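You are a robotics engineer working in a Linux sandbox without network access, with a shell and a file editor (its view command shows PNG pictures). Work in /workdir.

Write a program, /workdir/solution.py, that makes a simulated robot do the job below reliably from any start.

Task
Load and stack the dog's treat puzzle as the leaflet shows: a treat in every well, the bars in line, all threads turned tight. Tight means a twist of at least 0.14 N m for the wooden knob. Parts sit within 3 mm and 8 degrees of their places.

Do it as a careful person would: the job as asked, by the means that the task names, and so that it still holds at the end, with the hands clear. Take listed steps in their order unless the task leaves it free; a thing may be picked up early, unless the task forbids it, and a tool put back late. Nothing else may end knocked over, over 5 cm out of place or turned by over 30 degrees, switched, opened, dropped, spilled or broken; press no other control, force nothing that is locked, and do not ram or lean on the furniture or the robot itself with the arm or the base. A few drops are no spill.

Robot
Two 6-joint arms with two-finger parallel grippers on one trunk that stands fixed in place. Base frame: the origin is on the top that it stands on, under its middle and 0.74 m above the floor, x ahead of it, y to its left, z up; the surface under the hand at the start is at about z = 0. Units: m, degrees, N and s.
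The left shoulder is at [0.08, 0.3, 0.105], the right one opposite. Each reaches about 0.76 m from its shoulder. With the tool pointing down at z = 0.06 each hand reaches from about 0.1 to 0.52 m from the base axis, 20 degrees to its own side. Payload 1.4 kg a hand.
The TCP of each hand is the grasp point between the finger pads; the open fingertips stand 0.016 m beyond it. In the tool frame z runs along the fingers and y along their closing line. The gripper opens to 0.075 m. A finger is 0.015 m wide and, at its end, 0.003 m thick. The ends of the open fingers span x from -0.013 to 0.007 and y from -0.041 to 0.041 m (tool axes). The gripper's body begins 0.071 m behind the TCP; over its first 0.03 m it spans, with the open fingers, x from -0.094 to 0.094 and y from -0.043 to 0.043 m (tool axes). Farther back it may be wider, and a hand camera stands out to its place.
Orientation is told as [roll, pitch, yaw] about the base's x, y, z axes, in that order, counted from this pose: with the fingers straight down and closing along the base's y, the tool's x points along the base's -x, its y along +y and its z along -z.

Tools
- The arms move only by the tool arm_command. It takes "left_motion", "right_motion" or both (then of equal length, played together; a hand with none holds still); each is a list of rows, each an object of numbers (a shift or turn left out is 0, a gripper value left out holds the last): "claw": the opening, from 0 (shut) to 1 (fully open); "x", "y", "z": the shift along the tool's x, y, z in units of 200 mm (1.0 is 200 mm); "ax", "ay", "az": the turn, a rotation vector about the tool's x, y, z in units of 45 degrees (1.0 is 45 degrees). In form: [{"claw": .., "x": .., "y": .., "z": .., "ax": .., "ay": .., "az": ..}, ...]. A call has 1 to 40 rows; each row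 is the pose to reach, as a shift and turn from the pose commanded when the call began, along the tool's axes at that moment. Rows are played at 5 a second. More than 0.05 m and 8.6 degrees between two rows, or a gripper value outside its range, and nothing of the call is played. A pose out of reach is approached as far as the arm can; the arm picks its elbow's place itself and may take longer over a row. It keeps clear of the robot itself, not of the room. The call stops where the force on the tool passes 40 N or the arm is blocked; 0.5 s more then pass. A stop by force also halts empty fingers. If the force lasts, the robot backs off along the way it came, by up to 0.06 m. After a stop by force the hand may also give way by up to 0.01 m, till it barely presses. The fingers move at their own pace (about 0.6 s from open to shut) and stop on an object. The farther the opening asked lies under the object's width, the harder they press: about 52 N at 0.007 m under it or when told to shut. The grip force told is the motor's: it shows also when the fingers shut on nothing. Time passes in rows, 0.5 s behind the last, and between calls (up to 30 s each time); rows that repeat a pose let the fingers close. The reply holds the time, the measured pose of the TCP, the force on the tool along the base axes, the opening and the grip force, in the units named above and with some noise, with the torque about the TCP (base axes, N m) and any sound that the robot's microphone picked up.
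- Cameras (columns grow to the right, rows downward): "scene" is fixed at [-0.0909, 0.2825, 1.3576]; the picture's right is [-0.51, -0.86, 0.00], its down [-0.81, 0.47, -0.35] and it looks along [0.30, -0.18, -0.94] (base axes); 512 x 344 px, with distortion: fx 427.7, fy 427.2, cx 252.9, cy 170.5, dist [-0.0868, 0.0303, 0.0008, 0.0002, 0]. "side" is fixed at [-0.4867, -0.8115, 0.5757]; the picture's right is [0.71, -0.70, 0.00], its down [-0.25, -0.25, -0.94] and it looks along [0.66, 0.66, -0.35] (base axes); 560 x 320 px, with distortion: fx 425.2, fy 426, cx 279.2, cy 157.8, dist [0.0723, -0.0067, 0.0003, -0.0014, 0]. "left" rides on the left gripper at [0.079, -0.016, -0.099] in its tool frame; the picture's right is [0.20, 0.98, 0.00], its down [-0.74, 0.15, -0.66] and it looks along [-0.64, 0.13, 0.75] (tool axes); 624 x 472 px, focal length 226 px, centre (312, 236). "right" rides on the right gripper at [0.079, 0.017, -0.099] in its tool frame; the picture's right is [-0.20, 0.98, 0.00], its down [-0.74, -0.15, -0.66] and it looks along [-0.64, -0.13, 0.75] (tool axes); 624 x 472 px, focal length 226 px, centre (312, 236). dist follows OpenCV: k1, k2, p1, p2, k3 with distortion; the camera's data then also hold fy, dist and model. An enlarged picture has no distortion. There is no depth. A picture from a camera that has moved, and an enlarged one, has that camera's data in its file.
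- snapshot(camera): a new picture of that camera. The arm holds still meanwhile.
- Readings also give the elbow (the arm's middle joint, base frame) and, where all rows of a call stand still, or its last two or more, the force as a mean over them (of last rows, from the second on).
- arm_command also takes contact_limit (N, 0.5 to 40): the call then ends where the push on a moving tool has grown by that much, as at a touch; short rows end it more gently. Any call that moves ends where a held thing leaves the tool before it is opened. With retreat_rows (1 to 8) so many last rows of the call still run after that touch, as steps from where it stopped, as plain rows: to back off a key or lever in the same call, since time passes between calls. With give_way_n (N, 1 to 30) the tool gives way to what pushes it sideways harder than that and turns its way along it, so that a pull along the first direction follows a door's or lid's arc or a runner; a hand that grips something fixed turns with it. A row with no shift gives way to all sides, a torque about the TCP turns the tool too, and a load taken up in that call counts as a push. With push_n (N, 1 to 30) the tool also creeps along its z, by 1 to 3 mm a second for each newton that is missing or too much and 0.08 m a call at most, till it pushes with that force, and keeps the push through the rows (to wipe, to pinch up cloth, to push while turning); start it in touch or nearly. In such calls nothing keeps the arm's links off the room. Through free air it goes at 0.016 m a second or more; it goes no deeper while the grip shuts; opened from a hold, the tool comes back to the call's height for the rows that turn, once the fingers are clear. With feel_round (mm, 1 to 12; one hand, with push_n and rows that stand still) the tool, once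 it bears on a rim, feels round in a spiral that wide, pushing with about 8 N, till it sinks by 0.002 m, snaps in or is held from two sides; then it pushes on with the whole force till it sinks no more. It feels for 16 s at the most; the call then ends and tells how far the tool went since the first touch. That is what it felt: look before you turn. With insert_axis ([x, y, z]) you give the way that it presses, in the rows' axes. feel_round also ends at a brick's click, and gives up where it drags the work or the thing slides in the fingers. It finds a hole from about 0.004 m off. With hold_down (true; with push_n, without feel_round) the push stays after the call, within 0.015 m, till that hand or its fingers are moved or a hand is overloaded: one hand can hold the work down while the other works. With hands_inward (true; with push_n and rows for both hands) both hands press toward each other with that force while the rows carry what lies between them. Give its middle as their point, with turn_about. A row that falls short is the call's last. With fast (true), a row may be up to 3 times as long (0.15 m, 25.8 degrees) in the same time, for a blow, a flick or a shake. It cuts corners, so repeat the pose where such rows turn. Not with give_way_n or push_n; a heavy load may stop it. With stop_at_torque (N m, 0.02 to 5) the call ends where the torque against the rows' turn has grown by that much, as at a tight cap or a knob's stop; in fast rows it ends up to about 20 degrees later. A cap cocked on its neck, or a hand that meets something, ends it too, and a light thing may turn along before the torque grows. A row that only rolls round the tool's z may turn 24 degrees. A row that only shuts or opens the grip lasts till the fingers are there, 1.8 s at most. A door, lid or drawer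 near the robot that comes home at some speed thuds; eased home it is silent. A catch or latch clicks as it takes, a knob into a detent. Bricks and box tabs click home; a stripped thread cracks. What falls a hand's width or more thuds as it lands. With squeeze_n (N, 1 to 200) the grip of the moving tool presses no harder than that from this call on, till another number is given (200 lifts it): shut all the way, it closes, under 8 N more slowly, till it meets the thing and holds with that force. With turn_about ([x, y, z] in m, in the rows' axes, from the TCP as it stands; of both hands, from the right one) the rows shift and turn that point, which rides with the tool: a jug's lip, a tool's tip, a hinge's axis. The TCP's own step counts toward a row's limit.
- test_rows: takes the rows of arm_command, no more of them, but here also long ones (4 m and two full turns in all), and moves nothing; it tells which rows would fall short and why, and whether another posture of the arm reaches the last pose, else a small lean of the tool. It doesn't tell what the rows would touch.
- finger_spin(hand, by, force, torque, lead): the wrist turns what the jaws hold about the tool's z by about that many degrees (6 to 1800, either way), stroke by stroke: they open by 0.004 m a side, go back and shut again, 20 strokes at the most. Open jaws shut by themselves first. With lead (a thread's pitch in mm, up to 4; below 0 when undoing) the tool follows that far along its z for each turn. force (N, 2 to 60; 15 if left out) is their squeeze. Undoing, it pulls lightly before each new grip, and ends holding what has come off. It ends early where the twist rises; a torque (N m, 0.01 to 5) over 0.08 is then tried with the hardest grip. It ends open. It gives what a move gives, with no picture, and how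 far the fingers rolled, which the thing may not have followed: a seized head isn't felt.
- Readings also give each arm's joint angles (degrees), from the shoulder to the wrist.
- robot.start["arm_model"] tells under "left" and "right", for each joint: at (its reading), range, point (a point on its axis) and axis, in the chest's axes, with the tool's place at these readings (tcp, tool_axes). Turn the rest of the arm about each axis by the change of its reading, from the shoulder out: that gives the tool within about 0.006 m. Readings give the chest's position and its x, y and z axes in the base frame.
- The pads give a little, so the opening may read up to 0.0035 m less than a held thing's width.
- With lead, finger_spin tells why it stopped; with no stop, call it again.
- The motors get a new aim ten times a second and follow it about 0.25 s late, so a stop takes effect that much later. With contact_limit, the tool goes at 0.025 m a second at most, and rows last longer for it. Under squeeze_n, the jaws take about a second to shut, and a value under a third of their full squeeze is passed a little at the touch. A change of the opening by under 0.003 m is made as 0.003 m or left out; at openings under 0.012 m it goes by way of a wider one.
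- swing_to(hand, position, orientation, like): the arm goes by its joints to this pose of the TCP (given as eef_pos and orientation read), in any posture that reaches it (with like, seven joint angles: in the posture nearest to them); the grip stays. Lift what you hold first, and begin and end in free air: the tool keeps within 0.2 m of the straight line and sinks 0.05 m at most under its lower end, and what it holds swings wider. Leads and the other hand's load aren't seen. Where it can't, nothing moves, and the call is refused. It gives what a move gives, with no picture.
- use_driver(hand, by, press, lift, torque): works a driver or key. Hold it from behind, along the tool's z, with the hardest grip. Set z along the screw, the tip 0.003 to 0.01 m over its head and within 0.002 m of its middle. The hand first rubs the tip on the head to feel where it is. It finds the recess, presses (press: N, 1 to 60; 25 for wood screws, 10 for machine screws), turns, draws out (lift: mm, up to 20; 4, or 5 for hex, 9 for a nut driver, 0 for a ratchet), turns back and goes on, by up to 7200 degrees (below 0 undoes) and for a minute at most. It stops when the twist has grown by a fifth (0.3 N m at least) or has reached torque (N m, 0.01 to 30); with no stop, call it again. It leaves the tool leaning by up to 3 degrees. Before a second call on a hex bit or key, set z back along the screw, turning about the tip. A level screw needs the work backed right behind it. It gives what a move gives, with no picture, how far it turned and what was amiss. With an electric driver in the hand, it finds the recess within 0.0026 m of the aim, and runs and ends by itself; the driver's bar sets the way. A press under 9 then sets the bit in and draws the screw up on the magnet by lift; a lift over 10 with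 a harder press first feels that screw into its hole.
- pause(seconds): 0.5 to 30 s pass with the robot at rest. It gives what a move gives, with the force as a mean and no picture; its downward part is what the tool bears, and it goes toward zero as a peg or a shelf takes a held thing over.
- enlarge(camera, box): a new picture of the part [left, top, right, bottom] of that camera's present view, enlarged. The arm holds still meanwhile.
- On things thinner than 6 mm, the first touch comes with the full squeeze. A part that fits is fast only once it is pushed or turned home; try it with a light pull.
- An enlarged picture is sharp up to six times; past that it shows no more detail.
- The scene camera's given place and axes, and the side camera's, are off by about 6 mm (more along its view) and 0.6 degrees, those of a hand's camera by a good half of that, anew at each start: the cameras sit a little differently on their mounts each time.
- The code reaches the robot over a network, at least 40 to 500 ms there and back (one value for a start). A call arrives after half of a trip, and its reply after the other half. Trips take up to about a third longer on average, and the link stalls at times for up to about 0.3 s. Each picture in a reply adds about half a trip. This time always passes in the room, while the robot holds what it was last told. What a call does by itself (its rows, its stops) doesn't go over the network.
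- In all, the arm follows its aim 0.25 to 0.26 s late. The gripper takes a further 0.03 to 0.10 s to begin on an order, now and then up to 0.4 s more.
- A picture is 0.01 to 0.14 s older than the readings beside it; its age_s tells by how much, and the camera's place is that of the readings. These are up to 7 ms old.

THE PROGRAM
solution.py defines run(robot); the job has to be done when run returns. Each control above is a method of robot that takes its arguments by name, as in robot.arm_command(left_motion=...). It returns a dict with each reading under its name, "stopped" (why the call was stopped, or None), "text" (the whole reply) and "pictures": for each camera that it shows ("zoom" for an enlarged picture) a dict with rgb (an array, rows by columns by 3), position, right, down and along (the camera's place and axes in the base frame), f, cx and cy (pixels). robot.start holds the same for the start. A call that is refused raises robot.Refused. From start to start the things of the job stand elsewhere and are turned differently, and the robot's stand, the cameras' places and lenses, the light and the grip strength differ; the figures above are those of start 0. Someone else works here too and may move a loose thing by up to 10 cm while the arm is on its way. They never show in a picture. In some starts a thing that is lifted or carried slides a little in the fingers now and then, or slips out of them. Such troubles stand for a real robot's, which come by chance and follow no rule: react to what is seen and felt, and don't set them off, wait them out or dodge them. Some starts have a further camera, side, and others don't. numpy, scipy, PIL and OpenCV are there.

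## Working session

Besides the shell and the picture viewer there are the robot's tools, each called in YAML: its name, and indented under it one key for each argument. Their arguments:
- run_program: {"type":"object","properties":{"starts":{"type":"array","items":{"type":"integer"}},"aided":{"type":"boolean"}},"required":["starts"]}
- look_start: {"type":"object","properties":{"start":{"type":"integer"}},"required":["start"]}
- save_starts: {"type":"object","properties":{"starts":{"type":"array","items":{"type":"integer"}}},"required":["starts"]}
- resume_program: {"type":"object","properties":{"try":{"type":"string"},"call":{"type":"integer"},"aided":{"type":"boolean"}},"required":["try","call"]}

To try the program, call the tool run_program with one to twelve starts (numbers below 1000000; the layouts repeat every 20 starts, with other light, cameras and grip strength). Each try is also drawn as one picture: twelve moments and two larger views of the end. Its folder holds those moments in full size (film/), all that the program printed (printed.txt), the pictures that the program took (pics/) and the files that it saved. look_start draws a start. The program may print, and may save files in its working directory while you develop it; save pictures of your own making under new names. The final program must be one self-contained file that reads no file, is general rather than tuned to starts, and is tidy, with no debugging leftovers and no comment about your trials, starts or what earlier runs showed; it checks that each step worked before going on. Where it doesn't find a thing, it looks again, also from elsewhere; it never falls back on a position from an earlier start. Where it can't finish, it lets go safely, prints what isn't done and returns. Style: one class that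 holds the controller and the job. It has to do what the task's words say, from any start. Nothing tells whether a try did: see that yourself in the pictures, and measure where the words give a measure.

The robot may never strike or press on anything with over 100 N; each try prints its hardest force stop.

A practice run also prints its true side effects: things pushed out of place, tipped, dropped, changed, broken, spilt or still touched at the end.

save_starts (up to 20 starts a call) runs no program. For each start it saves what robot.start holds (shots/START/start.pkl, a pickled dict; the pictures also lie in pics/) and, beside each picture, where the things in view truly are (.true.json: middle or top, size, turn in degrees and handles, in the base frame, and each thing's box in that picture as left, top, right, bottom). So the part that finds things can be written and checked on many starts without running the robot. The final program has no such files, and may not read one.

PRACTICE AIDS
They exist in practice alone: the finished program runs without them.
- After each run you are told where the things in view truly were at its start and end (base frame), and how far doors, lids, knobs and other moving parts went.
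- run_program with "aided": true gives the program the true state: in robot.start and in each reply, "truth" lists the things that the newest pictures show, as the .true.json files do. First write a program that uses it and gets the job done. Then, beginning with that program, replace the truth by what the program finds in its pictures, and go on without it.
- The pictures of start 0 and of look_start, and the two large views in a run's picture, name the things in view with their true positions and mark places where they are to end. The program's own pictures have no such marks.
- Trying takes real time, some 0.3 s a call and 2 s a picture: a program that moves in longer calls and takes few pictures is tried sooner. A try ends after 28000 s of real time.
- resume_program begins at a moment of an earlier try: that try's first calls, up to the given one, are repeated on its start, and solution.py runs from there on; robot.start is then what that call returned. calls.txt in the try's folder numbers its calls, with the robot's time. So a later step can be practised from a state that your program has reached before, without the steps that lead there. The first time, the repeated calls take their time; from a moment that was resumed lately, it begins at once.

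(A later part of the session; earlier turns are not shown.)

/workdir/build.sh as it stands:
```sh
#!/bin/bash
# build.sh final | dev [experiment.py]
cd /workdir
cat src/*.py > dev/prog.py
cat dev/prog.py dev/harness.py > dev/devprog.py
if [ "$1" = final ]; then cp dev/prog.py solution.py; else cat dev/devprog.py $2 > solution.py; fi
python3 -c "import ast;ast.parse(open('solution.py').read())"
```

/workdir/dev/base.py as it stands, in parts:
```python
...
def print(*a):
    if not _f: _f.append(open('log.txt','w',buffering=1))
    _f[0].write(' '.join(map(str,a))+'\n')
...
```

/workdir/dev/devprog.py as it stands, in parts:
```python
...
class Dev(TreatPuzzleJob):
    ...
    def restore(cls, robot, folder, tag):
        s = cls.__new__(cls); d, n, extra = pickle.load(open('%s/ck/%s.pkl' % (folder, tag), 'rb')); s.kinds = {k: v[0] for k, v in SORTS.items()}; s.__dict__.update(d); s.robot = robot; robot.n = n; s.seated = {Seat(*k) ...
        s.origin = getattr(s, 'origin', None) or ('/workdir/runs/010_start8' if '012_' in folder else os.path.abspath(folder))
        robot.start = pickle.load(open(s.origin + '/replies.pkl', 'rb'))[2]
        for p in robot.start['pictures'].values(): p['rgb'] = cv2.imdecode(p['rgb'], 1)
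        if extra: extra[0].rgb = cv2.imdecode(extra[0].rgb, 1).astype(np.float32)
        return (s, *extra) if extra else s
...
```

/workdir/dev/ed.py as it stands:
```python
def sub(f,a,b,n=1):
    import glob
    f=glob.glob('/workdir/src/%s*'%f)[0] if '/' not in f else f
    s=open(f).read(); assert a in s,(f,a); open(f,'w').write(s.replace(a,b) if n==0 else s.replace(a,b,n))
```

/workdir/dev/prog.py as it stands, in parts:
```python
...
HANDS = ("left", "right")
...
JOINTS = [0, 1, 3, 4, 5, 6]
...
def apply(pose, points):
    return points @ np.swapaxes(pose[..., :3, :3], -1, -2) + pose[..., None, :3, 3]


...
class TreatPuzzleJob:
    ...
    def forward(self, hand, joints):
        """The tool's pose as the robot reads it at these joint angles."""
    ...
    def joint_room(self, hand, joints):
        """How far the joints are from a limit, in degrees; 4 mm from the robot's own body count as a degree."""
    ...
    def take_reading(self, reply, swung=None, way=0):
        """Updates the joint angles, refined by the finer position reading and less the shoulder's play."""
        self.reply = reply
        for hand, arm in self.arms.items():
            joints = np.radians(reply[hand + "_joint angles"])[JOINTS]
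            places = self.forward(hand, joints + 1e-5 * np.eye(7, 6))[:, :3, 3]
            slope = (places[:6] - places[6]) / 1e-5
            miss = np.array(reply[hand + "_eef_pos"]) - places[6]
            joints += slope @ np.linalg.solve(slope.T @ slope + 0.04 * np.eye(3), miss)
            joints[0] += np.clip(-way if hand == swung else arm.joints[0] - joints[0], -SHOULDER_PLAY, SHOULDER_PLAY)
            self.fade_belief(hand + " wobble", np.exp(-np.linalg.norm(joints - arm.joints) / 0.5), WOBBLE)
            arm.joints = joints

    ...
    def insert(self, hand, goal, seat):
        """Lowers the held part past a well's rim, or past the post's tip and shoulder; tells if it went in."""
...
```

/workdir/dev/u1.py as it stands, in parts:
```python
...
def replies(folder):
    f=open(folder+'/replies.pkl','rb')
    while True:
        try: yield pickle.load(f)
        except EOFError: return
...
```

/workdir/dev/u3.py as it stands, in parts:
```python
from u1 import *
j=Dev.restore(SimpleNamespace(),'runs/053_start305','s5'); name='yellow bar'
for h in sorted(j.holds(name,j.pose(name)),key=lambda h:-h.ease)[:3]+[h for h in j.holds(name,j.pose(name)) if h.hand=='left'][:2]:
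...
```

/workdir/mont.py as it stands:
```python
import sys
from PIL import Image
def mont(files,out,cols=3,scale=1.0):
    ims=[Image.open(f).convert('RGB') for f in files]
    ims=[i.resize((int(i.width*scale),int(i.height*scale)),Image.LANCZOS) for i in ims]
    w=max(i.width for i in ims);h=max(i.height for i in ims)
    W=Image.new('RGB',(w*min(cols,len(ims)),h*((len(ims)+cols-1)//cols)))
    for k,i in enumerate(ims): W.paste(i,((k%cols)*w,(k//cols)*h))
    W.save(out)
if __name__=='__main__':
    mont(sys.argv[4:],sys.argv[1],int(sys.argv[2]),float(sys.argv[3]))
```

resume_program:
  try: "042_start305"
  call: 160
  aided: true

```text
start 305: the program ran to its end; ended at 548 s after 84 calls; force stops 0; side effects: none; picture: runs/054_start305/film.png
truly, at the start (base frame, m): treat puzzle base middle [0.324, 0.09, 0.049], turned -24.0 degrees; beige dog treat middle [0.382, -0.107, 0.011], turned 12.0 degrees; beige dog treat middle [0.236, -0.233, 0.011], turned 155.0 degrees; blue treat bar middle [0.33, 0.38, 0.015], turned -90.0 degrees; brown dog treat middle [0.327, -0.242, 0.011], turned -159.0 degrees; brown dog treat middle [0.302, -0.167, 0.011], turned 81.0 degrees; yellow treat bar middle [0.415, 0.38, 0.015], turned -90.0 degrees; green dog treat middle [0.319, -0.076, 0.011], turned -164.0 degrees; green dog treat middle [0.259, -0.145, 0.011], turned -7.0 degrees; red cover bar middle [0.245, 0.38, 0.011], turned -90.0 degrees; wooden knob middle [0.398, -0.166, 0.02], turned 85.0 degrees; puzzle parts tray middle [0.33, 0.38, 0.007], turned -90.0 degrees; dog treat tray middle [0.316, -0.159, 0.007], turned -95.0 degrees; leaflet middle [0.58, 0.09, 0.133], turned -90.0 degrees
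truly, at the end (base frame, m): treat puzzle base middle [0.324, 0.09, 0.049], turned -24.0 degrees; blue treat bar middle [0.325, 0.09, 0.039], turned 156.0 degrees; brown dog treat middle [0.263, 0.117, 0.04], turned 155.0 degrees; brown dog treat middle [0.388, 0.063, 0.04], turned 156.0 degrees; yellow treat bar middle [0.133, 0.121, 0.011], turned 80.0 degrees; green dog treat middle [0.319, -0.076, 0.011], turned -164.0 degrees; green dog treat middle [0.259, -0.145, 0.011], turned -7.0 degrees; red cover bar middle [0.245, 0.38, 0.011], turned -90.0 degrees; wooden knob middle [0.398, -0.166, 0.02], turned 85.0 degrees; puzzle parts tray middle [0.33, 0.38, 0.007], turned -90.0 degrees
TEST of one seat only: 042_start305 yellow bar
Setback: the yellow bar isn't where it should be
Setback: the yellow bar isn't where it should be
Setback: the yellow bar isn't where it should be
Not done: placing a yellow bar, placing a green treat, placing a green treat, placing a red bar, placing a knob, tightening the knob.
```

resume_program:
  try: "042_start303"
  call: 186
  aided: true

```text
start 303: the program ran to its end; ended at 500 s after 84 calls; force stops 0; side effects: none; picture: runs/055_start303/film.png
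truly, at the start (base frame, m): treat puzzle base middle [0.313, 0.054, 0.049], turned 167.0 degrees; beige dog treat middle [0.411, -0.101, 0.011], turned 75.0 degrees; beige dog treat middle [0.344, -0.214, 0.011], turned -138.0 degrees; blue treat bar middle [0.38, 0.38, 0.015], turned -90.0 degrees; brown dog treat middle [0.296, -0.125, 0.011], turned -86.0 degrees; brown dog treat middle [0.289, -0.293, 0.007], turned 172.0 degrees; yellow treat bar middle [0.465, 0.38, 0.015], turned -90.0 degrees; green dog treat middle [0.348, -0.129, 0.011], turned -95.0 degrees; green dog treat middle [0.444, -0.26, 0.011], turned -176.0 degrees; red cover bar middle [0.295, 0.38, 0.011], turned -90.0 degrees; wooden knob middle [0.452, -0.175, 0.02], turned 90.0 degrees; puzzle parts tray middle [0.38, 0.38, 0.007], turned -90.0 degrees; dog treat tray middle [0.37, -0.175, 0.007], turned -90.0 degrees; leaflet middle [0.636, 0.026, 0.133], turned -91.0 degrees
truly, at the end (base frame, m): treat puzzle base middle [0.313, 0.054, 0.049], turned 167.0 degrees; beige dog treat middle [0.38, 0.038, 0.018], turned -12.0 degrees; beige dog treat middle [0.247, 0.068, 0.018], turned 168.0 degrees; blue treat bar middle [0.313, 0.053, 0.039], turned 167.0 degrees; brown dog treat middle [0.38, 0.039, 0.04], turned 167.0 degrees; yellow treat bar middle [0.314, 0.054, 0.061], turned 167.0 degrees; green dog treat middle [0.348, -0.129, 0.011], turned -95.0 degrees; green dog treat middle [0.444, -0.26, 0.011], turned -176.0 degrees; red cover bar middle [0.295, 0.38, 0.011], turned -90.0 degrees; wooden knob middle [0.452, -0.175, 0.02], turned 90.0 degrees; puzzle parts tray middle [0.38, 0.38, 0.007], turned -90.0 degrees
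TEST of one seat only: 042_start303 yellow bar
Setback: the left arm didn't finish its move (stopped in row 6 (left hand): the held thing left the tool; the commanded pose is now the measured one)
The puzzle is loaded, in line and tight.
```

resume_program:
  try: "046_start316"
  call: 86
  aided: true

```text
start 316: the program ran to its end; ended at 335 s after 54 calls; force stops 0; side effects: none; picture: runs/056_start316/film.png
truly, at the start (base frame, m): treat puzzle base middle [0.27, 0.055, 0.049], turned 21.0 degrees; beige dog treat middle [0.291, -0.211, 0.011], turned 164.0 degrees; beige dog treat middle [0.276, -0.299, 0.011], turned -93.0 degrees; blue treat bar middle [0.28, 0.33, 0.015], turned -90.0 degrees; brown dog treat middle [0.193, -0.158, 0.011], turned 87.0 degrees; brown dog treat middle [0.271, -0.107, 0.007], turned 122.0 degrees; yellow treat bar middle [0.365, 0.33, 0.015], turned -90.0 degrees; green dog treat middle [0.248, -0.179, 0.011], turned -95.0 degrees; green dog treat middle [0.335, -0.347, 0.007], turned -68.0 degrees; red cover bar middle [0.195, 0.33, 0.011], turned -90.0 degrees; wooden knob middle [0.352, -0.225, 0.02], turned 90.0 degrees; puzzle parts tray middle [0.28, 0.33, 0.007], turned -90.0 degrees; dog treat tray middle [0.27, -0.225, 0.007], turned -90.0 degrees; leaflet middle [0.533, 0.043, 0.133], turned -90.0 degrees
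truly, at the end (base frame, m): treat puzzle base middle [0.27, 0.055, 0.049], turned 21.0 degrees; beige dog treat middle [0.334, 0.079, 0.018], turned -159.0 degrees; beige dog treat middle [0.207, 0.031, 0.018], turned -159.0 degrees; blue treat bar middle [0.27, 0.055, 0.039], turned 21.0 degrees; brown dog treat middle [0.193, -0.158, 0.011], turned 88.0 degrees; brown dog treat middle [0.271, -0.107, 0.007], turned 122.0 degrees; yellow treat bar middle [0.367, 0.33, 0.015], turned -92.0 degrees; green dog treat middle [0.248, -0.179, 0.011], turned -95.0 degrees; green dog treat middle [0.335, -0.347, 0.007], turned -68.0 degrees; red cover bar middle [0.195, 0.33, 0.011], turned -90.0 degrees; wooden knob middle [0.352, -0.225, 0.02], turned 90.0 degrees; puzzle parts tray middle [0.28, 0.33, 0.007], turned -90.0 degrees; dog treat tray middle [0.27, -0.225, 0.007], turned -90.0 degrees
TEST of one seat only: 046_start316 blue bar
The puzzle is loaded, in line and tight.
```

```bash
cd /workdir && sed -n '/free_spot/,$p' runs/054_start305/log.txt | sed 's/  */ /g' | cut -c1-170 | grep -v " s [trb]\| s parts" | sed -n 1,40p; echo;  sed -n '/free_spot/,$p' runs/056_start316/log.txt | sed 's/  */ /g' | cut -c1-150 | sed -n 1,18p; ls runs/054_start305/fits | tr '\n' ' '
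```

```text
> free_spot yellow bar @ 185 t 422.7
> put_down left @ 185 t 422.7
 mv 186 l 24 [140.9 110.3 73.7] err [-3.4 -0.9 -3.9] [-0.6 1.1 0.4] F [-0.5, 0.0, 0.0] op 0.0218
 mv 187 l 1 [140.9 110.2 72.5] err [-1.5 -0.7 -1.2] [-0.1 0.7 -0.1] F [-0.4, 0.5, -1.0] op 0.0218
 mv 188 l 1 [140.9 110.2 72.6] err [-1.6 -0.8 -1.3] [-0.2 0.7 0. ] F [-0.5, 0.0, -0.2] op 0.0218
 mv 189 l 1 [140.9 110.2 72.6] err [-1.5 -0.7 -1.3] [-0.1 0.6 -0.1] F [-1.6, -1.4, -0.7] op 0.0218
 mv 190 l 1 [140.9 110.2 72.5] err [-0.3 1.4 0. ] [0.4 0.1 0. ] F [0.3, 1.2, -1.7] op 0.0218
 !! 191 arm_command {'left hand out of reach, approached as far as the arm can': "row 2 (row 2: the arm would meet the robot's body; short by 0.005 m and 0.0 degrees)"}
 mv 191 l 9 T [140.9 110.2 46.2] err [-0.5 0.8 25.6] [-0.3 -0.1 0.3] F [0.3, 0.1, 0.7] op 0.0218
= sink yellow bar False 1 calls [ 0.7 23.1] @ 191
 grip 192 l 0.0378 -> 0.0377 0.0
 mv 193 l 5 [141.5 111.1 102.1] err [ 1.9 2.2 -1. ] [ 0.8 -0.8 -0.4] F [-0.4, -0.4, -2.1] op 0.0377
> pick yellow bar @ 193 t 438.4
 plan yellow bar 1.09 left ease 1.00 turn 0/0 tilt 10 op 0.072 0.4s
 plan yellow bar 1.09 left ease 1.00 turn 0/0 tilt 10 op 0.072 0.5s
> approach yellow bar @ 193 t 438.4
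 mv 194 l 9 [139.6 110.4 56.3] err [5. 0.6 1.3] [ 0.8 -1.8 -0.2] F [-0.6, -2.1, 1.2] op 0.0718
 see 195 l yellow bar 197 q=0.23 [143.4 107.6 0. ] [ 0. 101.5] moved [ 4.4 -3.4 0.1] vs truth [-25.6 -5.4 -17. ] yaw 0.5 tilt 89
 mv 196 l 5 [141.5 147.3 135.6] err [-1.3 -0.1 -0.9] [ 0.3 -0.4 -0. ] F [-1.9, 1.3, -3.1] op 0.0747
 see 197 l yellow bar 249 q=0.22 [165.3 113.6 -9. ] [ 1.7 100.5] moved [28.1 3.2 -9. ] vs truth [ -4.4 0.4 -26. ] yaw -0.5 tilt 90
= TROUBLE the yellow bar isn't where it should be @ 197 ['fill', 'fill', 'bring', 'pick', 'approach', 'lose']
== checkpoint w call 197
> let_go @ 197 t 444.8
> survey @ 197 t 444.8
 mv 198 l 30 [ 55.3 505. 159.4] err [3.9 0.9 4.1] [ 0.6 -2.1 -0. ] F [0.7, -3.0, -3.2] op 0.0747
 leaflet foot 0.488 []
 enter yellow bar toppled bar scene 0.70 [172.3 99.3 0. ] [ 0. -78.3]vs truth [ 2.3 -13.7 -17. ] yaw 0.7 tilt 90
 mv 214 l 29 [170.1 136. 135.6] err [ 1.5 -1.2 0.2] [ 0.5 -1.3 -0. ] F [1.6, -0.9, 2.5] op 0.0747
 enter yellow bar toppled bar scene 0.70 [172.3 99.3 0. ] [ 0. -78.3]vs truth [ 2.3 -13.7 -17. ] yaw 0.7 tilt 90
 see 215 l yellow bar 207 q=0.68 [173.1 102. 0.1] [ 7.5 -78.3] moved [0.6 2.8 0. ] vs truth [ 1.9 -11.9 -17. ] yaw 0.7 tilt 90
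 enter yellow bar toppled bar scene 0.70 [172.3 99.3 0. ] [ 0. -78.3]vs truth [ 2.3 -13.7 -17. ] yaw 0.7 tilt 90
 see 215 l yellow bar 233 q=0.63 [173.1 100. -1.2] [ 1.5 -79. ] moved [ 0.9 0.9 -1.2] vs truth [ 3.2 -12.7 -18.2] yaw 0.0 tilt 90
== checkpoint s5 call 215
 plan yellow bar 0.99 left ease 0.99 turn 0/0 tilt 10 op 0.038 0.2s
> set_upright yellow bar @ 215 t 480.5
> pick yellow bar @ 215 t 480.5
 plan yellow bar 0.99 left ease 0.99 turn 0/0 tilt 10 op 0.038 0.2s
 plan yellow bar 0.99 left ease 0.99 turn 0/0 tilt 10 op 0.038 0.2s
> approach yellow bar @ 215 t 480.5
 mv 216 l 6 [173.7 102.2 88.1] err [2.3 1.4 0.6] [ 0.5 -0.9 -0.2] F [2.0, -1.9, 2.4] op 0.0377

> free_spot blue bar @ 113 t 261.6
> put_down left @ 113 t 261.6
 mv 114 l 28 [281.4 330.1 76.8] err [-4.1 1. -2.7] [-0.3 1.2 0.7] F [0.1, -0.4, -0.6] op 0.0218
 mv 115 l 1 [281.3 330.7 74.8] err [-2. -1. -1.8] [-0.2 0.8 -0. ] F [-0.1, 1.3, 0.4] op 0.0218
 mv 116 l 1 [281.3 330.1 74.6] err [-2.2 0. -1.8] [-0.1 0.7 0.3] F [1.1, 1.4, -0.5] op 0.0218
 mv 117 l 1 [281.3 330.1 74.6] err [-1.1 -0.1 -0.8] [-0.1 0.4 0.2] F [-1.0, 0.7, -1.2] op 0.0218
 mv 118 l 9 T [281.3 330.1 49.3] err [ 4. -0.5 3.7] [-0.3 -0.9 -0.1] F [-0.2, 0.1, 2.9] op 0.0218
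 grip 119 l 0.0378 -> 0.0378 0.1
 mv 120 l 5 [284. 329.8 79.9] err [-0.5 0.3 -0.6] [0.1 0.1 0.3] F [0.3, -0.7, -1.7] op 0.0378
> pick blue bar @ 120 t 279.6
 plan blue bar 1.07 left ease 0.98 turn 0/0 tilt 10 op 0.072 0.6s
 plan blue bar 1.07 left ease 0.98 turn 0/0 tilt 10 op 0.072 0.6s
> approach blue bar @ 120 t 279.6
 mv 121 l 35 [284.8 329.4 60.3] err [-1.4 -1.1 -0.1] [-0.1 0. 0.2] F [0.2, 0.8, 1.7] op 0.0718
 see 122 l blue bar 180 q=0.97 [285.3 327.9 3.9] [ 0.1 80.2] moved [ 0.8 -1.7 -0.2] vs truth [-0.7 -0.1 -0.1] yaw 0.2 tilt 0
> take blue bar @ 122 t 288.9
 mv 123 l 3 [285.3 328. 50.2] err [ 0.3 -1.3 -1. ] [-0.1 0. -0. ] F [-0.3, 0.7, 1.6] op 0.0718
 mv 124 l 6 [285.3 328. 25.2] err [-0.4 0.2 0.2] [-0. -0. -0.] F [0.0, -1.2, 1.7] op 0.0718
163.jpg 164.jpg 165.jpg 166.jpg 179.jpg 181.jpg 195.jpg 197.jpg 199.jpg 200.jpg 201.jpg 202.jpg 215.jpg 217.jpg 229.jpg 231.jpg 233.jpg 234.jpg 235.jpg 236.jpg 238.jpg 240.jpg 242.jpg 
```

```bash
cd /workdir && cat > dev/u4.py <<'EOF'
from u1 import *
import glob
j=Dev.restore(SimpleNamespace(),'runs/053_start305','s5'); print(j.arms['left'].tip*1e3)
# wrist distance from the trunk over all recorded poses
rows=[]
for f in glob.glob('runs/0[345]*/replies.pkl'):
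    for n,kw,r in replies(os.path.dirname(f)):
        if n!='arm_command': continue
        for h in HANDS:
            if h+'_motion' in kw:
                T=j.forward(h,np.radians(r[h+'_joint angles'])[JOINTS]); w=apply(T,np.array([[0,0,-.2]]))[0]
                rows.append((np.hypot(*w[:2]),np.linalg.norm(w-np.clip(w,[*j.arms[h].foot[:2],0],[*j.arms[h].foot[:2],.09])),w[2],any("robot's body" in str(v) for k,v in r.items() if 'reach' in k),f[5:-12]))
rows.sort()
for r in rows[:14]: print('%.3f %.3f %.3f'%r[:3],*r[3:])
print(len(rows),np.percentile([r[0] for r in rows],[.1,1,5])*1e3,np.percentile([r[1] for r in rows],[0,.1,1,5])*1e3)
for r in rows:
    if r[3]: print('HIT %.3f %.3f %.3f'%r[:3],*r[3:])
EOF
python3 dev/u4.py
```

```text
[ 44.    0.  166.3]
0.099 0.405 0.201 False 055_start303
0.100 0.405 0.200 False 055_start303
0.100 0.413 0.226 False 055_start303
0.100 0.412 0.226 False 055_start303
0.100 0.415 0.230 False 055_start303
0.100 0.413 0.225 False 055_start303
0.100 0.413 0.225 False 055_start303
0.101 0.413 0.225 False 055_start303
0.107 0.415 0.245 False 040_start208
0.108 0.409 0.223 False 040_start208
0.109 0.407 0.219 False 040_start208
0.109 0.417 0.248 False 040_start208
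0.109 0.407 0.219 False 040_start208
0.110 0.307 0.208 False 040_start202
11791 [108.8 133.7 188.9] [158.4 186.5 205.3 248. ]
HIT 0.122 0.233 0.228 True 054_start305
HIT 0.402 0.235 0.304 True 033_start115
HIT 0.403 0.235 0.303 True 033_start115
HIT 0.405 0.233 0.299 True 033_start115
HIT 0.405 0.236 0.302 True 033_start115
HIT 0.406 0.233 0.299 True 033_start115
HIT 0.406 0.232 0.298 True 033_start115
HIT 0.419 0.234 0.293 True 033_start115
```

```bash
cd /workdir && cat > dev/u5.py <<'EOF'
from u1 import *
j=Dev.restore(SimpleNamespace(),'runs/053_start305','s5')
for f in ('054_start305','052_start312','055_start303'):
    for n,kw,r in replies('runs/'+f):
        for h in HANDS:
            if n=='arm_command' and h+'_motion' in kw and abs(kw[h+'_motion'][0].get('claw',0)-.5)<.005 and len(kw[h+'_motion'])==4:
                q=np.radians(r[h+'_joint angles'])[JOINTS]; T=j.forward(h,q)
                print(f,h,np.degrees(q),'room %.1f'%j.joint_room(h,q),T[:3,3]*1e3,apply(T,np.array([[.091,j.mounts[h][1,3],-.088],[-.038,0,-.05],-j.arms[h].tip])).ravel()*1e3,r[h+'_elbow'])
EOF
python3 dev/u5.py; python3 mont.py view/m.png 2 1 runs/054_start305/film/0[34]*
```

```text
054_start305 left [ 99.2  -6.8 129.7  56.7 131.4  16.7] room 7.5 [129.5 100.   77. ] [ 54.6 196.  115.   99.2  68.3 122.   23.7  75.4 210.4] [0.0619, 0.3111, 0.3669]
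054_start305 left [ 52.3  14.4 115.   72.9  56.2 -52.4] room 15.1 [132.3 102.6  47.4] [182.4 202.6 108.9 161.2  69.8  92.6 234.4  74.5 183. ] [0.1121, 0.232, 0.3612]
052_start312 left [ 44.9  13.5 116.9  69.3  50.5 -57. ] room 18.7 [153.2  98.1  44.1] [193.4 210.6  88.7 186.1  75.5  92.5 259.9 100.9 178.9] [0.1181, 0.242, 0.3621]
055_start303 left [ 90.1  38.4  80.2  55.4 131.5 -11.5] room 17.5 [ 176.2 -105.3   51. ] [ 119.9   -6.3  108.6  137.3 -138.9   87.2   59.3 -135.6  173.6] [0.0599, 0.1158, 0.3119]
```

View /workdir/view/m.png

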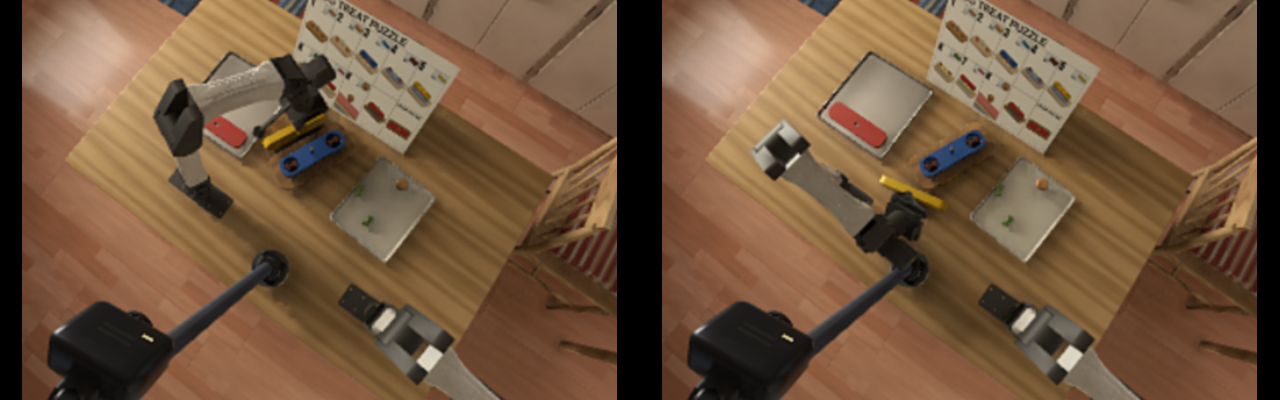

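```bash
cd /workdir && python3 - <<'EOF'
import sys; sys.path.insert(0,'dev')
from ed import sub
sub('10','''        spheres = apply(self.forward(hand, joints), np.array([[0.091, self.mounts[hand][1, 3], -0.088],
                                                              [-0.038, 0, -0.05]]))
''','''        camera, gripper, wrist = [0.091, self.mounts[hand][1, 3], -0.088], [-0.038, 0, -0.05], -arm.tip
        spheres = apply(self.forward(hand, joints), np.array([camera, gripper, wrist]))
''')
sub('10','from_foot - [0.077, 0.14], from_trunk - [0.05, 0.09]','from_foot - [0.077, 0.14, 0.1], from_trunk - [0.05, 0.09, 0.085]')
EOF
sed -i 's/np.array(\[\[0,0,-.2\]\])/-j.arms[h].tip[None]/' dev/u4.py; ./build.sh dev dev/r.py; python3 dev/u4.py | head -18; cat dev/drop3.py
```

```text
[ 44.    0.  166.3]
0.078 0.259 0.212 False 054_start305
0.078 0.259 0.212 False 054_start305
0.078 0.259 0.212 False 054_start305
0.078 0.259 0.212 False 054_start305
0.079 0.258 0.211 True 054_start305
0.079 0.257 0.210 False 054_start305
0.079 0.258 0.212 False 054_start305
0.081 0.270 0.237 False 054_start305
0.134 0.284 0.227 False 054_start305
0.142 0.296 0.231 False 042_start319
0.142 0.300 0.236 False 042_start319
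0.142 0.286 0.205 False 042_start319
0.142 0.286 0.207 False 042_start319
0.144 0.252 0.195 False 042_start305
11791 [142.2 164.5 219.7] [148.1 189.  221.9 261.3]
HIT 0.079 0.258 0.211 True 054_start305
HIT 0.443 0.231 0.272 True 033_start115

class Dropper(Dev):
    def place(s, hand, seat):
        done = s.__dict__.setdefault('dropped', set()); n = s.held_by(hand)
        s.arm_drop = n in BARS and n not in done; done.add(n)
        super().place(hand, seat)
    def follow(s, hand, path, *a, **k):
        if getattr(s, 'arm_drop', False):
            s.arm_drop = False
            share = np.random.default_rng(int(s.reply['time_s'] * 100)).uniform(0.75, 1.1)
            super().follow(hand, path[:max(2, int(share * len(path)))])
            LOG('= DROP', s.held_by(hand), '%.2f' % share, PS(s.pose(s.held_by(hand))), '@', s.robot.n)
            s.set_grip(hand, 0.075); s.set_grip(hand, 0)
            raise RuntimeError('drop')
        return super().follow(hand, path, *a, **k)
    def finish(s):
        s.tight = True
    def fill(s, seat):
        if seat.part == 'knob': s.seated[seat] = 'knob'
        else: super().fill(seat)
def run(robot):
    j = Dropper(Tap(robot))
    try: j.run()
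    except Exception: LOG(traceback.format_exc()); print('EXC', traceback.format_exc()[-300:])
    j.checkpoint('end')
    j.robot.snapshot(camera='scene')
```

resume_program:
  try: "042_start305"
  call: 160
  aided: true

```text
start 305: the program ran to its end; ended at 484 s after 53 calls; force stops 0; side effects: none; picture: runs/057_start305/film.png
truly, at the start (base frame, m): treat puzzle base middle [0.324, 0.09, 0.049], turned -24.0 degrees; beige dog treat middle [0.382, -0.107, 0.011], turned 12.0 degrees; beige dog treat middle [0.236, -0.233, 0.011], turned 155.0 degrees; blue treat bar middle [0.33, 0.38, 0.015], turned -90.0 degrees; brown dog treat middle [0.327, -0.242, 0.011], turned -159.0 degrees; brown dog treat middle [0.302, -0.167, 0.011], turned 81.0 degrees; yellow treat bar middle [0.415, 0.38, 0.015], turned -90.0 degrees; green dog treat middle [0.319, -0.076, 0.011], turned -164.0 degrees; green dog treat middle [0.259, -0.145, 0.011], turned -7.0 degrees; red cover bar middle [0.245, 0.38, 0.011], turned -90.0 degrees; wooden knob middle [0.398, -0.166, 0.02], turned 85.0 degrees; puzzle parts tray middle [0.33, 0.38, 0.007], turned -90.0 degrees; dog treat tray middle [0.316, -0.159, 0.007], turned -95.0 degrees; leaflet middle [0.58, 0.09, 0.133], turned -90.0 degrees
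truly, at the end (base frame, m): treat puzzle base middle [0.324, 0.09, 0.049], turned -24.0 degrees; blue treat bar middle [0.325, 0.09, 0.039], turned 156.0 degrees; brown dog treat middle [0.263, 0.117, 0.04], turned 155.0 degrees; brown dog treat middle [0.388, 0.063, 0.04], turned 156.0 degrees; yellow treat bar middle [0.324, 0.091, 0.061], turned 156.0 degrees; green dog treat middle [0.319, -0.076, 0.011], turned -164.0 degrees; green dog treat middle [0.259, -0.145, 0.011], turned -7.0 degrees; red cover bar middle [0.245, 0.38, 0.011], turned -90.0 degrees; wooden knob middle [0.398, -0.166, 0.02], turned 85.0 degrees; puzzle parts tray middle [0.33, 0.38, 0.007], turned -90.0 degrees
TEST of one seat only: 042_start305 yellow bar
The puzzle is loaded, in line and tight.
```

```bash
cd /workdir && cp -r src dev/src_057 && ./build.sh dev dev/drop3.py
```

```text
(no output)
```

run_program:
  starts: [303,305,312,316,300,304,308,313]
  aided: true

```text
start 303: the program ran to its end; ended at 561 s after 297 calls; force stops 0; side effects: none; picture: runs/058_start303/film.png
truly, at the start (base frame, m): treat puzzle base middle [0.313, 0.054, 0.049], turned 167.0 degrees; beige dog treat middle [0.411, -0.101, 0.011], turned 75.0 degrees; beige dog treat middle [0.344, -0.214, 0.011], turned -138.0 degrees; blue treat bar middle [0.38, 0.38, 0.015], turned -90.0 degrees; brown dog treat middle [0.296, -0.125, 0.011], turned -86.0 degrees; brown dog treat middle [0.289, -0.293, 0.007], turned 172.0 degrees; yellow treat bar middle [0.465, 0.38, 0.015], turned -90.0 degrees; green dog treat middle [0.348, -0.129, 0.011], turned -95.0 degrees; green dog treat middle [0.444, -0.26, 0.011], turned -176.0 degrees; red cover bar middle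 [0.295, 0.38, 0.011], turned -90.0 degrees; wooden knob middle [0.452, -0.175, 0.02], turned 90.0 degrees; puzzle parts tray middle [0.38, 0.38, 0.007], turned -90.0 degrees; dog treat tray middle [0.37, -0.175, 0.007], turned -90.0 degrees; leaflet middle [0.636, 0.026, 0.133], turned -91.0 degrees
truly, at the end (base frame, m): 
Setback: drop
Setback: the right arm didn't finish its move (stopped in row 8 (right hand): the held thing left the tool; the commanded pose is now the measured one)
Setback: drop
Setback: the yellow bar isn't where it should be
Setback: the yellow bar isn't where it should be
Setback: the yellow bar isn't where it should be
Setback: the yellow bar isn't where it should be
Setback: the yellow bar isn't where it should be
Not done: placing a yellow bar, placing a green treat, placing a green treat, placing a red bar, placing a knob, tightening the knob.

start 305: the program ran to its end; ended at 1238 s after 527 calls; force stops 0; side effects: none; picture: runs/058_start305/film.png
truly, at the start (base frame, m): treat puzzle base middle [0.324, 0.09, 0.049], turned -24.0 degrees; beige dog treat middle [0.382, -0.107, 0.011], turned 12.0 degrees; beige dog treat middle [0.236, -0.233, 0.011], turned 155.0 degrees; blue treat bar middle [0.33, 0.38, 0.015], turned -90.0 degrees; brown dog treat middle [0.327, -0.242, 0.011], turned -159.0 degrees; brown dog treat middle [0.302, -0.167, 0.011], turned 81.0 degrees; yellow treat bar middle [0.415, 0.38, 0.015], turned -90.0 degrees; green dog treat middle [0.319, -0.076, 0.011], turned -164.0 degrees; green dog treat middle [0.259, -0.145, 0.011], turned -7.0 degrees; red cover bar middle [0.245, 0.38, 0.011], turned -90.0 degrees; wooden knob middle [0.398, -0.166, 0.02], turned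 85.0 degrees; puzzle parts tray middle [0.33, 0.38, 0.007], turned -90.0 degrees; dog treat tray middle [0.316, -0.159, 0.007], turned -95.0 degrees; leaflet middle [0.58, 0.09, 0.133], turned -90.0 degrees
truly, at the end (base frame, m): treat puzzle base middle [0.248, 0.141, 0.049], turned -24.0 degrees; beige dog treat middle [0.186, 0.171, 0.018], turned 156.0 degrees; beige dog treat middle [0.309, 0.114, 0.018], turned -24.0 degrees; blue treat bar middle [0.247, 0.142, 0.039], turned 156.0 degrees; brown dog treat middle [0.31, 0.113, 0.04], turned 155.0 degrees; brown dog treat middle [0.185, 0.169, 0.04], turned 155.0 degrees; yellow treat bar middle [0.248, 0.141, 0.061], turned 156.0 degrees; green dog treat middle [0.185, 0.169, 0.062], turned -24.0 degrees; red cover bar middle [0.247, 0.142, 0.079], turned 155.0 degrees; wooden knob middle [0.398, -0.166, 0.02], turned 85.0 degrees; puzzle parts tray middle [0.33, 0.381, 0.007], turned -91.0 degrees
Setback: the left hand's camera doesn't see what the scene camera saw
Setback: drop
Setback: drop
Setback: the green treat 2 isn't where it should be
Setback: the green treat can't be found
Setback: the green treat can't be found
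Setback: the green treat can't be found
Setback: the green treat can't be found
Setback: drop
The puzzle is loaded, in line and tight.

start 312: the program ran to its end; ended at 460 s after 218 calls; force stops 0; side effects: none; picture: runs/058_start312/film.png
truly, at the start (base frame, m): treat puzzle base middle [0.299, -0.03, 0.049], turned 29.0 degrees; beige dog treat middle [0.406, -0.252, 0.011], turned -71.0 degrees; beige dog treat middle [0.305, -0.373, 0.011], turned -4.0 degrees; blue treat bar middle [0.38, 0.23, 0.015], turned -90.0 degrees; brown dog treat middle [0.318, -0.321, 0.011], turned 31.0 degrees; brown dog treat middle [0.297, -0.264, 0.011], turned -168.0 degrees; yellow treat bar middle [0.465, 0.23, 0.015], turned -90.0 degrees; green dog treat middle [0.337, -0.441, 0.007], turned 33.0 degrees; green dog treat middle [0.391, -0.38, 0.011], turned -178.0 degrees; red cover bar middle [0.295, 0.23, 0.011], turned -90.0 degrees; wooden knob middle [0.464, -0.3, 0.02], turned 96.0 degrees; dog treat tray middle [0.382, -0.309, 0.007], turned -84.0 degrees; puzzle parts tray middle [0.38, 0.23, 0.007], turned -90.0 degrees; leaflet middle [0.639, -0.051, 0.133], turned -91.0 degrees
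truly, at the end (base frame, m): treat puzzle base middle [0.299, -0.03, 0.049], turned 29.0 degrees; beige dog treat middle [0.239, -0.062, 0.018], turned 30.0 degrees; beige dog treat middle [0.36, 0.002, 0.018], turned 29.0 degrees; blue treat bar middle [0.298, -0.03, 0.039], turned -151.0 degrees; brown dog treat middle [0.239, -0.062, 0.04], turned 29.0 degrees; brown dog treat middle [0.359, 0.003, 0.04], turned -151.0 degrees; yellow treat bar middle [0.237, 0.071, 0.018], turned 6.0 degrees; green dog treat middle [0.337, -0.441, 0.007], turned 33.0 degrees; green dog treat middle [0.391, -0.38, 0.011], turned -178.0 degrees; red cover bar middle [0.295, 0.23, 0.011], turned -90.0 degrees; wooden knob middle [0.464, -0.3, 0.02], turned 96.0 degrees; dog treat tray middle [0.382, -0.309, 0.007], turned -84.0 degrees
Setback: drop
Setback: drop
Setback: the yellow bar isn't where it should be
Setback: the yellow bar isn't where it should be
Setback: the yellow bar isn't where it should be
Setback: the yellow bar isn't where it should be
Setback: the yellow bar isn't where it should be
Not done: placing a yellow bar, placing a green treat, placing a green treat, placing a red bar, placing a knob, tightening the knob.

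start 316: the program ran to its end; ended at 563 s after 232 calls; force stops 0; side effects: none; picture: runs/058_start316/film.png
truly, at the start (base frame, m): treat puzzle base middle [0.27, 0.055, 0.049], turned 21.0 degrees; beige dog treat middle [0.291, -0.211, 0.011], turned 164.0 degrees; beige dog treat middle [0.276, -0.299, 0.011], turned -93.0 degrees; blue treat bar middle [0.28, 0.33, 0.015], turned -90.0 degrees; brown dog treat middle [0.193, -0.158, 0.011], turned 87.0 degrees; brown dog treat middle [0.271, -0.107, 0.007], turned 122.0 degrees; yellow treat bar middle [0.365, 0.33, 0.015], turned -90.0 degrees; green dog treat middle [0.248, -0.179, 0.011], turned -95.0 degrees; green dog treat middle [0.335, -0.347, 0.007], turned -68.0 degrees; red cover bar middle [0.195, 0.33, 0.011], turned -90.0 degrees; wooden knob middle [0.352, -0.225, 0.02], turned 90.0 degrees; puzzle parts tray middle [0.28, 0.33, 0.007], turned -90.0 degrees; dog treat tray middle [0.27, -0.225, 0.007], turned -90.0 degrees; leaflet middle [0.533, 0.043, 0.133], turned -90.0 degrees
truly, at the end (base frame, m): treat puzzle base middle [0.27, 0.055, 0.049], turned 21.0 degrees; beige dog treat middle [0.334, 0.079, 0.018], turned -160.0 degrees; beige dog treat middle [0.207, 0.032, 0.018], turned -159.0 degrees; blue treat bar middle [0.27, 0.055, 0.039], turned -159.0 degrees; brown dog treat middle [0.333, 0.079, 0.04], turned 21.0 degrees; brown dog treat middle [0.206, 0.032, 0.04], turned 21.0 degrees; yellow treat bar middle [0.227, 0.174, 0.02], turned -163.0 degrees; green dog treat middle [0.248, -0.179, 0.011], turned -95.0 degrees; green dog treat middle [0.335, -0.347, 0.007], turned -68.0 degrees; red cover bar middle [0.195, 0.33, 0.011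], turned -90.0 degrees; wooden knob middle [0.352, -0.225, 0.02], turned 90.0 degrees; puzzle parts tray middle [0.28, 0.33, 0.007], turned -90.0 degrees; dog treat tray middle [0.27, -0.225, 0.007], turned -90.0 degrees
Setback: drop
Setback: drop
Setback: the yellow bar isn't where it should be
Setback: the yellow bar isn't where it should be
Setback: the yellow bar isn't where it should be
Setback: the yellow bar isn't where it should be
Setback: the yellow bar isn't where it should be
Not done: placing a yellow bar, placing a green treat, placing a green treat, placing a red bar, placing a knob, tightening the knob.

start 300: the program ran to its end; ended at 756 s after 342 calls; force stops 0; side effects: none; picture: runs/058_start300/film.png
truly, at the start (base frame, m): treat puzzle base middle [0.418, 0.101, 0.049], turned 71.0 degrees; beige dog treat middle [0.438, -0.123, 0.011], turned 59.0 degrees; beige dog treat middle [0.284, -0.226, 0.011], turned 173.0 degrees; blue treat bar middle [0.38, 0.38, 0.015], turned -90.0 degrees; brown dog treat middle [0.342, -0.178, 0.011], turned -154.0 degrees; brown dog treat middle [0.303, -0.294, 0.007], turned 94.0 degrees; yellow treat bar middle [0.465, 0.38, 0.015], turned -90.0 degrees; green dog treat middle [0.348, -0.129, 0.011], turned -95.0 degrees; green dog treat middle [0.37, -0.26, 0.011], turned 173.0 degrees; red cover bar middle [0.295, 0.38, 0.011], turned -90.0 degrees; wooden knob middle [0.452, -0.175, 0.02], turned 90.0 degrees; puzzle parts tray middle [0.38, 0.38, 0.007], turned -90.0 degrees; dog treat tray middle [0.37, -0.175, 0.007], turned -90.0 degrees; leaflet middle [0.642, 0.096, 0.133], turned -90.0 degrees; lemon bar middle [0.595, -0.375, -0.179], turned -92.0 degrees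; cooling tray middle [0.595, -0.33, -0.188], turned -90.0 degrees
truly, at the end (base frame, m): treat puzzle base middle [0.418, 0.101, 0.049], turned 71.0 degrees; beige dog treat middle [0.441, 0.164, 0.018], turned 71.0 degrees; beige dog treat middle [0.396, 0.038, 0.018], turned 71.0 degrees; blue treat bar middle [0.418, 0.1, 0.039], turned 71.0 degrees; brown dog treat middle [0.396, 0.037, 0.04], turned -109.0 degrees; brown dog treat middle [0.442, 0.165, 0.04], turned -108.0 degrees; yellow treat bar middle [0.263, 0.155, 0.011], turned 72.0 degrees; green dog treat middle [0.348, -0.128, 0.011], turned -94.0 degrees; green dog treat middle [0.37, -0.26, 0.011], turned 173.0 degrees; red cover bar middle [0.295, 0.38, 0.011], turned -90.0 degrees; wooden knob middle [0.452, -0.175, 0.02], turned 90.0 degrees; puzzle parts tray middle [0.38, 0.38, 0.007], turned -90.0 degrees
Setback: the right arm didn't finish its move (stopped in row 7 (right hand): the held thing left the tool; the commanded pose is now the measured one)
Setback: drop
Setback: the blue bar isn't where it should be
Setback: drop
Setback: the yellow bar isn't where it should be
Setback: the yellow bar isn't where it should be
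Setback: the yellow bar isn't where it should be
Setback: the yellow bar isn't where it should be
Setback: the yellow bar isn't where it should be
Not done: placing a yellow bar, placing a green treat, placing a green treat, placing a red bar, placing a knob, tightening the knob.

start 304: the program ran to its end; ended at 503 s after 258 calls; force stops 0; side effects: none; picture: runs/058_start304/film.png
truly, at the start (base frame, m): treat puzzle base middle [0.335, 0.091, 0.049], turned 174.0 degrees; beige dog treat middle [0.307, -0.148, 0.011], turned -143.0 degrees; beige dog treat middle [0.226, -0.2, 0.011], turned -63.0 degrees; blue treat bar middle [0.33, 0.33, 0.015], turned -90.0 degrees; brown dog treat middle [0.349, -0.289, 0.011], turned 53.0 degrees; brown dog treat middle [0.334, -0.214, 0.011], turned 34.0 degrees; yellow treat bar middle [0.415, 0.33, 0.015], turned -90.0 degrees; green dog treat middle [0.279, -0.116, 0.011], turned -173.0 degrees; green dog treat middle [0.232, -0.344, 0.007], turned -8.0 degrees; red cover bar middle [0.245, 0.33, 0.011], turned -90.0 degrees; wooden knob middle [0.4, -0.222, 0.02], turned 78.0 degrees; puzzle parts tray middle [0.33, 0.33, 0.007], turned -90.0 degrees; dog treat tray middle [0.32, -0.205, 0.007], turned -102.0 degrees; leaflet middle [0.587, 0.039, 0.133], turned -92.0 degrees
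truly, at the end (base frame, m): treat puzzle base middle [0.335, 0.091, 0.049], turned 174.0 degrees; beige dog treat middle [0.268, 0.098, 0.018], turned 174.0 degrees; beige dog treat middle [0.402, 0.084, 0.018], turned -6.0 degrees; blue treat bar middle [0.335, 0.09, 0.039], turned 175.0 degrees; brown dog treat middle [0.268, 0.096, 0.04], turned -4.0 degrees; brown dog treat middle [0.402, 0.084, 0.04], turned -5.0 degrees; yellow treat bar middle [0.352, 0.186, 0.019], turned -180.0 degrees; green dog treat middle [0.279, -0.116, 0.011], turned -173.0 degrees; green dog treat middle [0.232, -0.344, 0.007], turned -8.0 degrees; red cover bar middle [0.245, 0.33, 0.011], turned -90.0 degrees; wooden knob middle [0.4, -0.222, 0.02], turned 78.0 degrees; puzzle parts tray middle [0.33, 0.33, 0.007], turned -90.0 degrees; dog treat tray middle [0.32, -0.205, 0.007], turned -102.0 degrees
Setback: the right arm didn't finish its move (stopped in row 7 (right hand): the held thing left the tool; the commanded pose is now the measured one)
Setback: drop
Setback: drop
Setback: the left arm didn't finish its move (stopped in row 5 (left hand): the held thing left the tool; the commanded pose is now the measured one)
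Setback: the yellow bar isn't where it should be
Setback: the yellow bar isn't where it should be
Setback: the yellow bar isn't where it should be
Setback: the yellow bar isn't where it should be
Not done: placing a yellow bar, placing a green treat, placing a green treat, placing a red bar, placing a knob, tightening the knob.

start 308: the program ran to its end; ended at 538 s after 245 calls; force stops 0; side effects: none; picture: runs/058_start308/film.png
truly, at the start (base frame, m): treat puzzle base middle [0.227, 0.084, 0.049], turned -1.0 degrees; beige dog treat middle [0.343, -0.171, 0.011], turned -122.0 degrees; beige dog treat middle [0.305, -0.343, 0.007], turned 146.0 degrees; blue treat bar middle [0.28, 0.33, 0.015], turned -90.0 degrees; brown dog treat middle [0.3, -0.241, 0.011], turned 88.0 degrees; brown dog treat middle [0.245, -0.248, 0.011], turned 16.0 degrees; yellow treat bar middle [0.365, 0.33, 0.015], turned -90.0 degrees; green dog treat middle [0.248, -0.179, 0.011], turned -95.0 degrees; green dog treat middle [0.194, -0.245, 0.011], turned -60.0 degrees; red cover bar middle [0.195, 0.33, 0.011], turned -90.0 degrees; wooden knob middle [0.352, -0.225, 0.02], turned 90.0 degrees; puzzle parts tray middle [0.28, 0.33, 0.007], turned -90.0 degrees; dog treat tray middle [0.27, -0.225, 0.007], turned -90.0 degrees; leaflet middle [0.541, 0.034, 0.133], turned -90.0 degrees
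truly, at the end (base frame, m): treat puzzle base middle [0.227, 0.084, 0.049], turned -1.0 degrees; beige dog treat middle [0.295, 0.083, 0.018], turned 179.0 degrees; beige dog treat middle [0.16, 0.086, 0.018], turned 179.0 degrees; blue treat bar middle [0.226, 0.084, 0.039], turned 179.0 degrees; brown dog treat middle [0.294, 0.082, 0.04], turned -1.0 degrees; brown dog treat middle [0.158, 0.086, 0.04], turned 179.0 degrees; yellow treat bar middle [0.237, 0.172, 0.011], turned 179.0 degrees; green dog treat middle [0.248, -0.179, 0.011], turned -95.0 degrees; green dog treat middle [0.194, -0.245, 0.011], turned -60.0 degrees; red cover bar middle [0.195, 0.33, 0.011], turned -90.0 degrees; wooden knob middle [0.352, -0.225, 0.02], turned 90.0 degrees; puzzle parts tray middle [0.28, 0.33, 0.007], turned -90.0 degrees; dog treat tray middle [0.27, -0.225, 0.007], turned -90.0 degrees
Setback: drop
Setback: the brown treat 1 isn't where it should be
Setback: drop
Setback: no hold suits the yellow bar
Setback: no hold suits the yellow bar
Setback: no hold suits the yellow bar
Setback: no hold suits the yellow bar
Setback: no hold suits the yellow bar
Not done: placing a yellow bar, placing a green treat, placing a green treat, placing a red bar, placing a knob, tightening the knob.

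start 313: the program ran to its end; ended at 628 s after 315 calls; force stops 0; side effects: none; picture: runs/058_start313/film.png
truly, at the start (base frame, m): treat puzzle base middle [0.403, -0.006, 0.049], turned -106.0 degrees; beige dog treat middle [0.41, -0.205, 0.011], turned -64.0 degrees; beige dog treat middle [0.296, -0.321, 0.011], turned -95.0 degrees; blue treat bar middle [0.38, 0.28, 0.015], turned -90.0 degrees; brown dog treat middle [0.275, -0.228, 0.011], turned 126.0 degrees; brown dog treat middle [0.348, -0.325, 0.011], turned -86.0 degrees; yellow treat bar middle [0.465, 0.28, 0.015], turned -90.0 degrees; green dog treat middle [0.348, -0.229, 0.011], turned -95.0 degrees; green dog treat middle [0.424, -0.351, 0.011], turned 14.0 degrees; red cover bar middle [0.295, 0.28, 0.011], turned -90.0 degrees; wooden knob middle [0.452, -0.275, 0.02], turned 90.0 degrees; puzzle parts tray middle [0.38, 0.28, 0.007], turned -90.0 degrees; dog treat tray middle [0.37, -0.275, 0.007], turned -90.0 degrees; leaflet middle [0.623, -0.086, 0.133], turned -91.0 degrees; cooling tray middle [0.595, -0.43, -0.188], turned -90.0 degrees; lemon bar middle [0.595, -0.475, -0.179], turned -92.0 degrees
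truly, at the end (base frame, m): treat puzzle base middle [0.403, -0.006, 0.049], turned -106.0 degrees; beige dog treat middle [0.422, 0.06, 0.018], turned 74.0 degrees; beige dog treat middle [0.385, -0.069, 0.018], turned -106.0 degrees; blue treat bar middle [0.404, -0.005, 0.039], turned 74.0 degrees; brown dog treat middle [0.423, 0.061, 0.04], turned -106.0 degrees; brown dog treat middle [0.384, -0.069, 0.04], turned 73.0 degrees; yellow treat bar middle [0.403, -0.005, 0.061], turned -106.0 degrees; green dog treat middle [0.385, -0.07, 0.062], turned -106.0 degrees; green dog treat middle [0.423, 0.061, 0.062], turned 74.0 degrees; red cover bar middle [0.403, -0.005, 0.079], turned -106.0 degrees; wooden knob middle [0.452, -0.275, 0.02], turned 90.0 degrees; dog treat tray middle [0.37, -0.275, 0.007], turned -90.0 degrees
Setback: drop
Setback: the right arm didn't finish its move (stopped in row 5 (right hand): the held thing left the tool; the commanded pose is now the measured one)
Setback: drop
Setback: drop
The puzzle is loaded, in line and tight.
```

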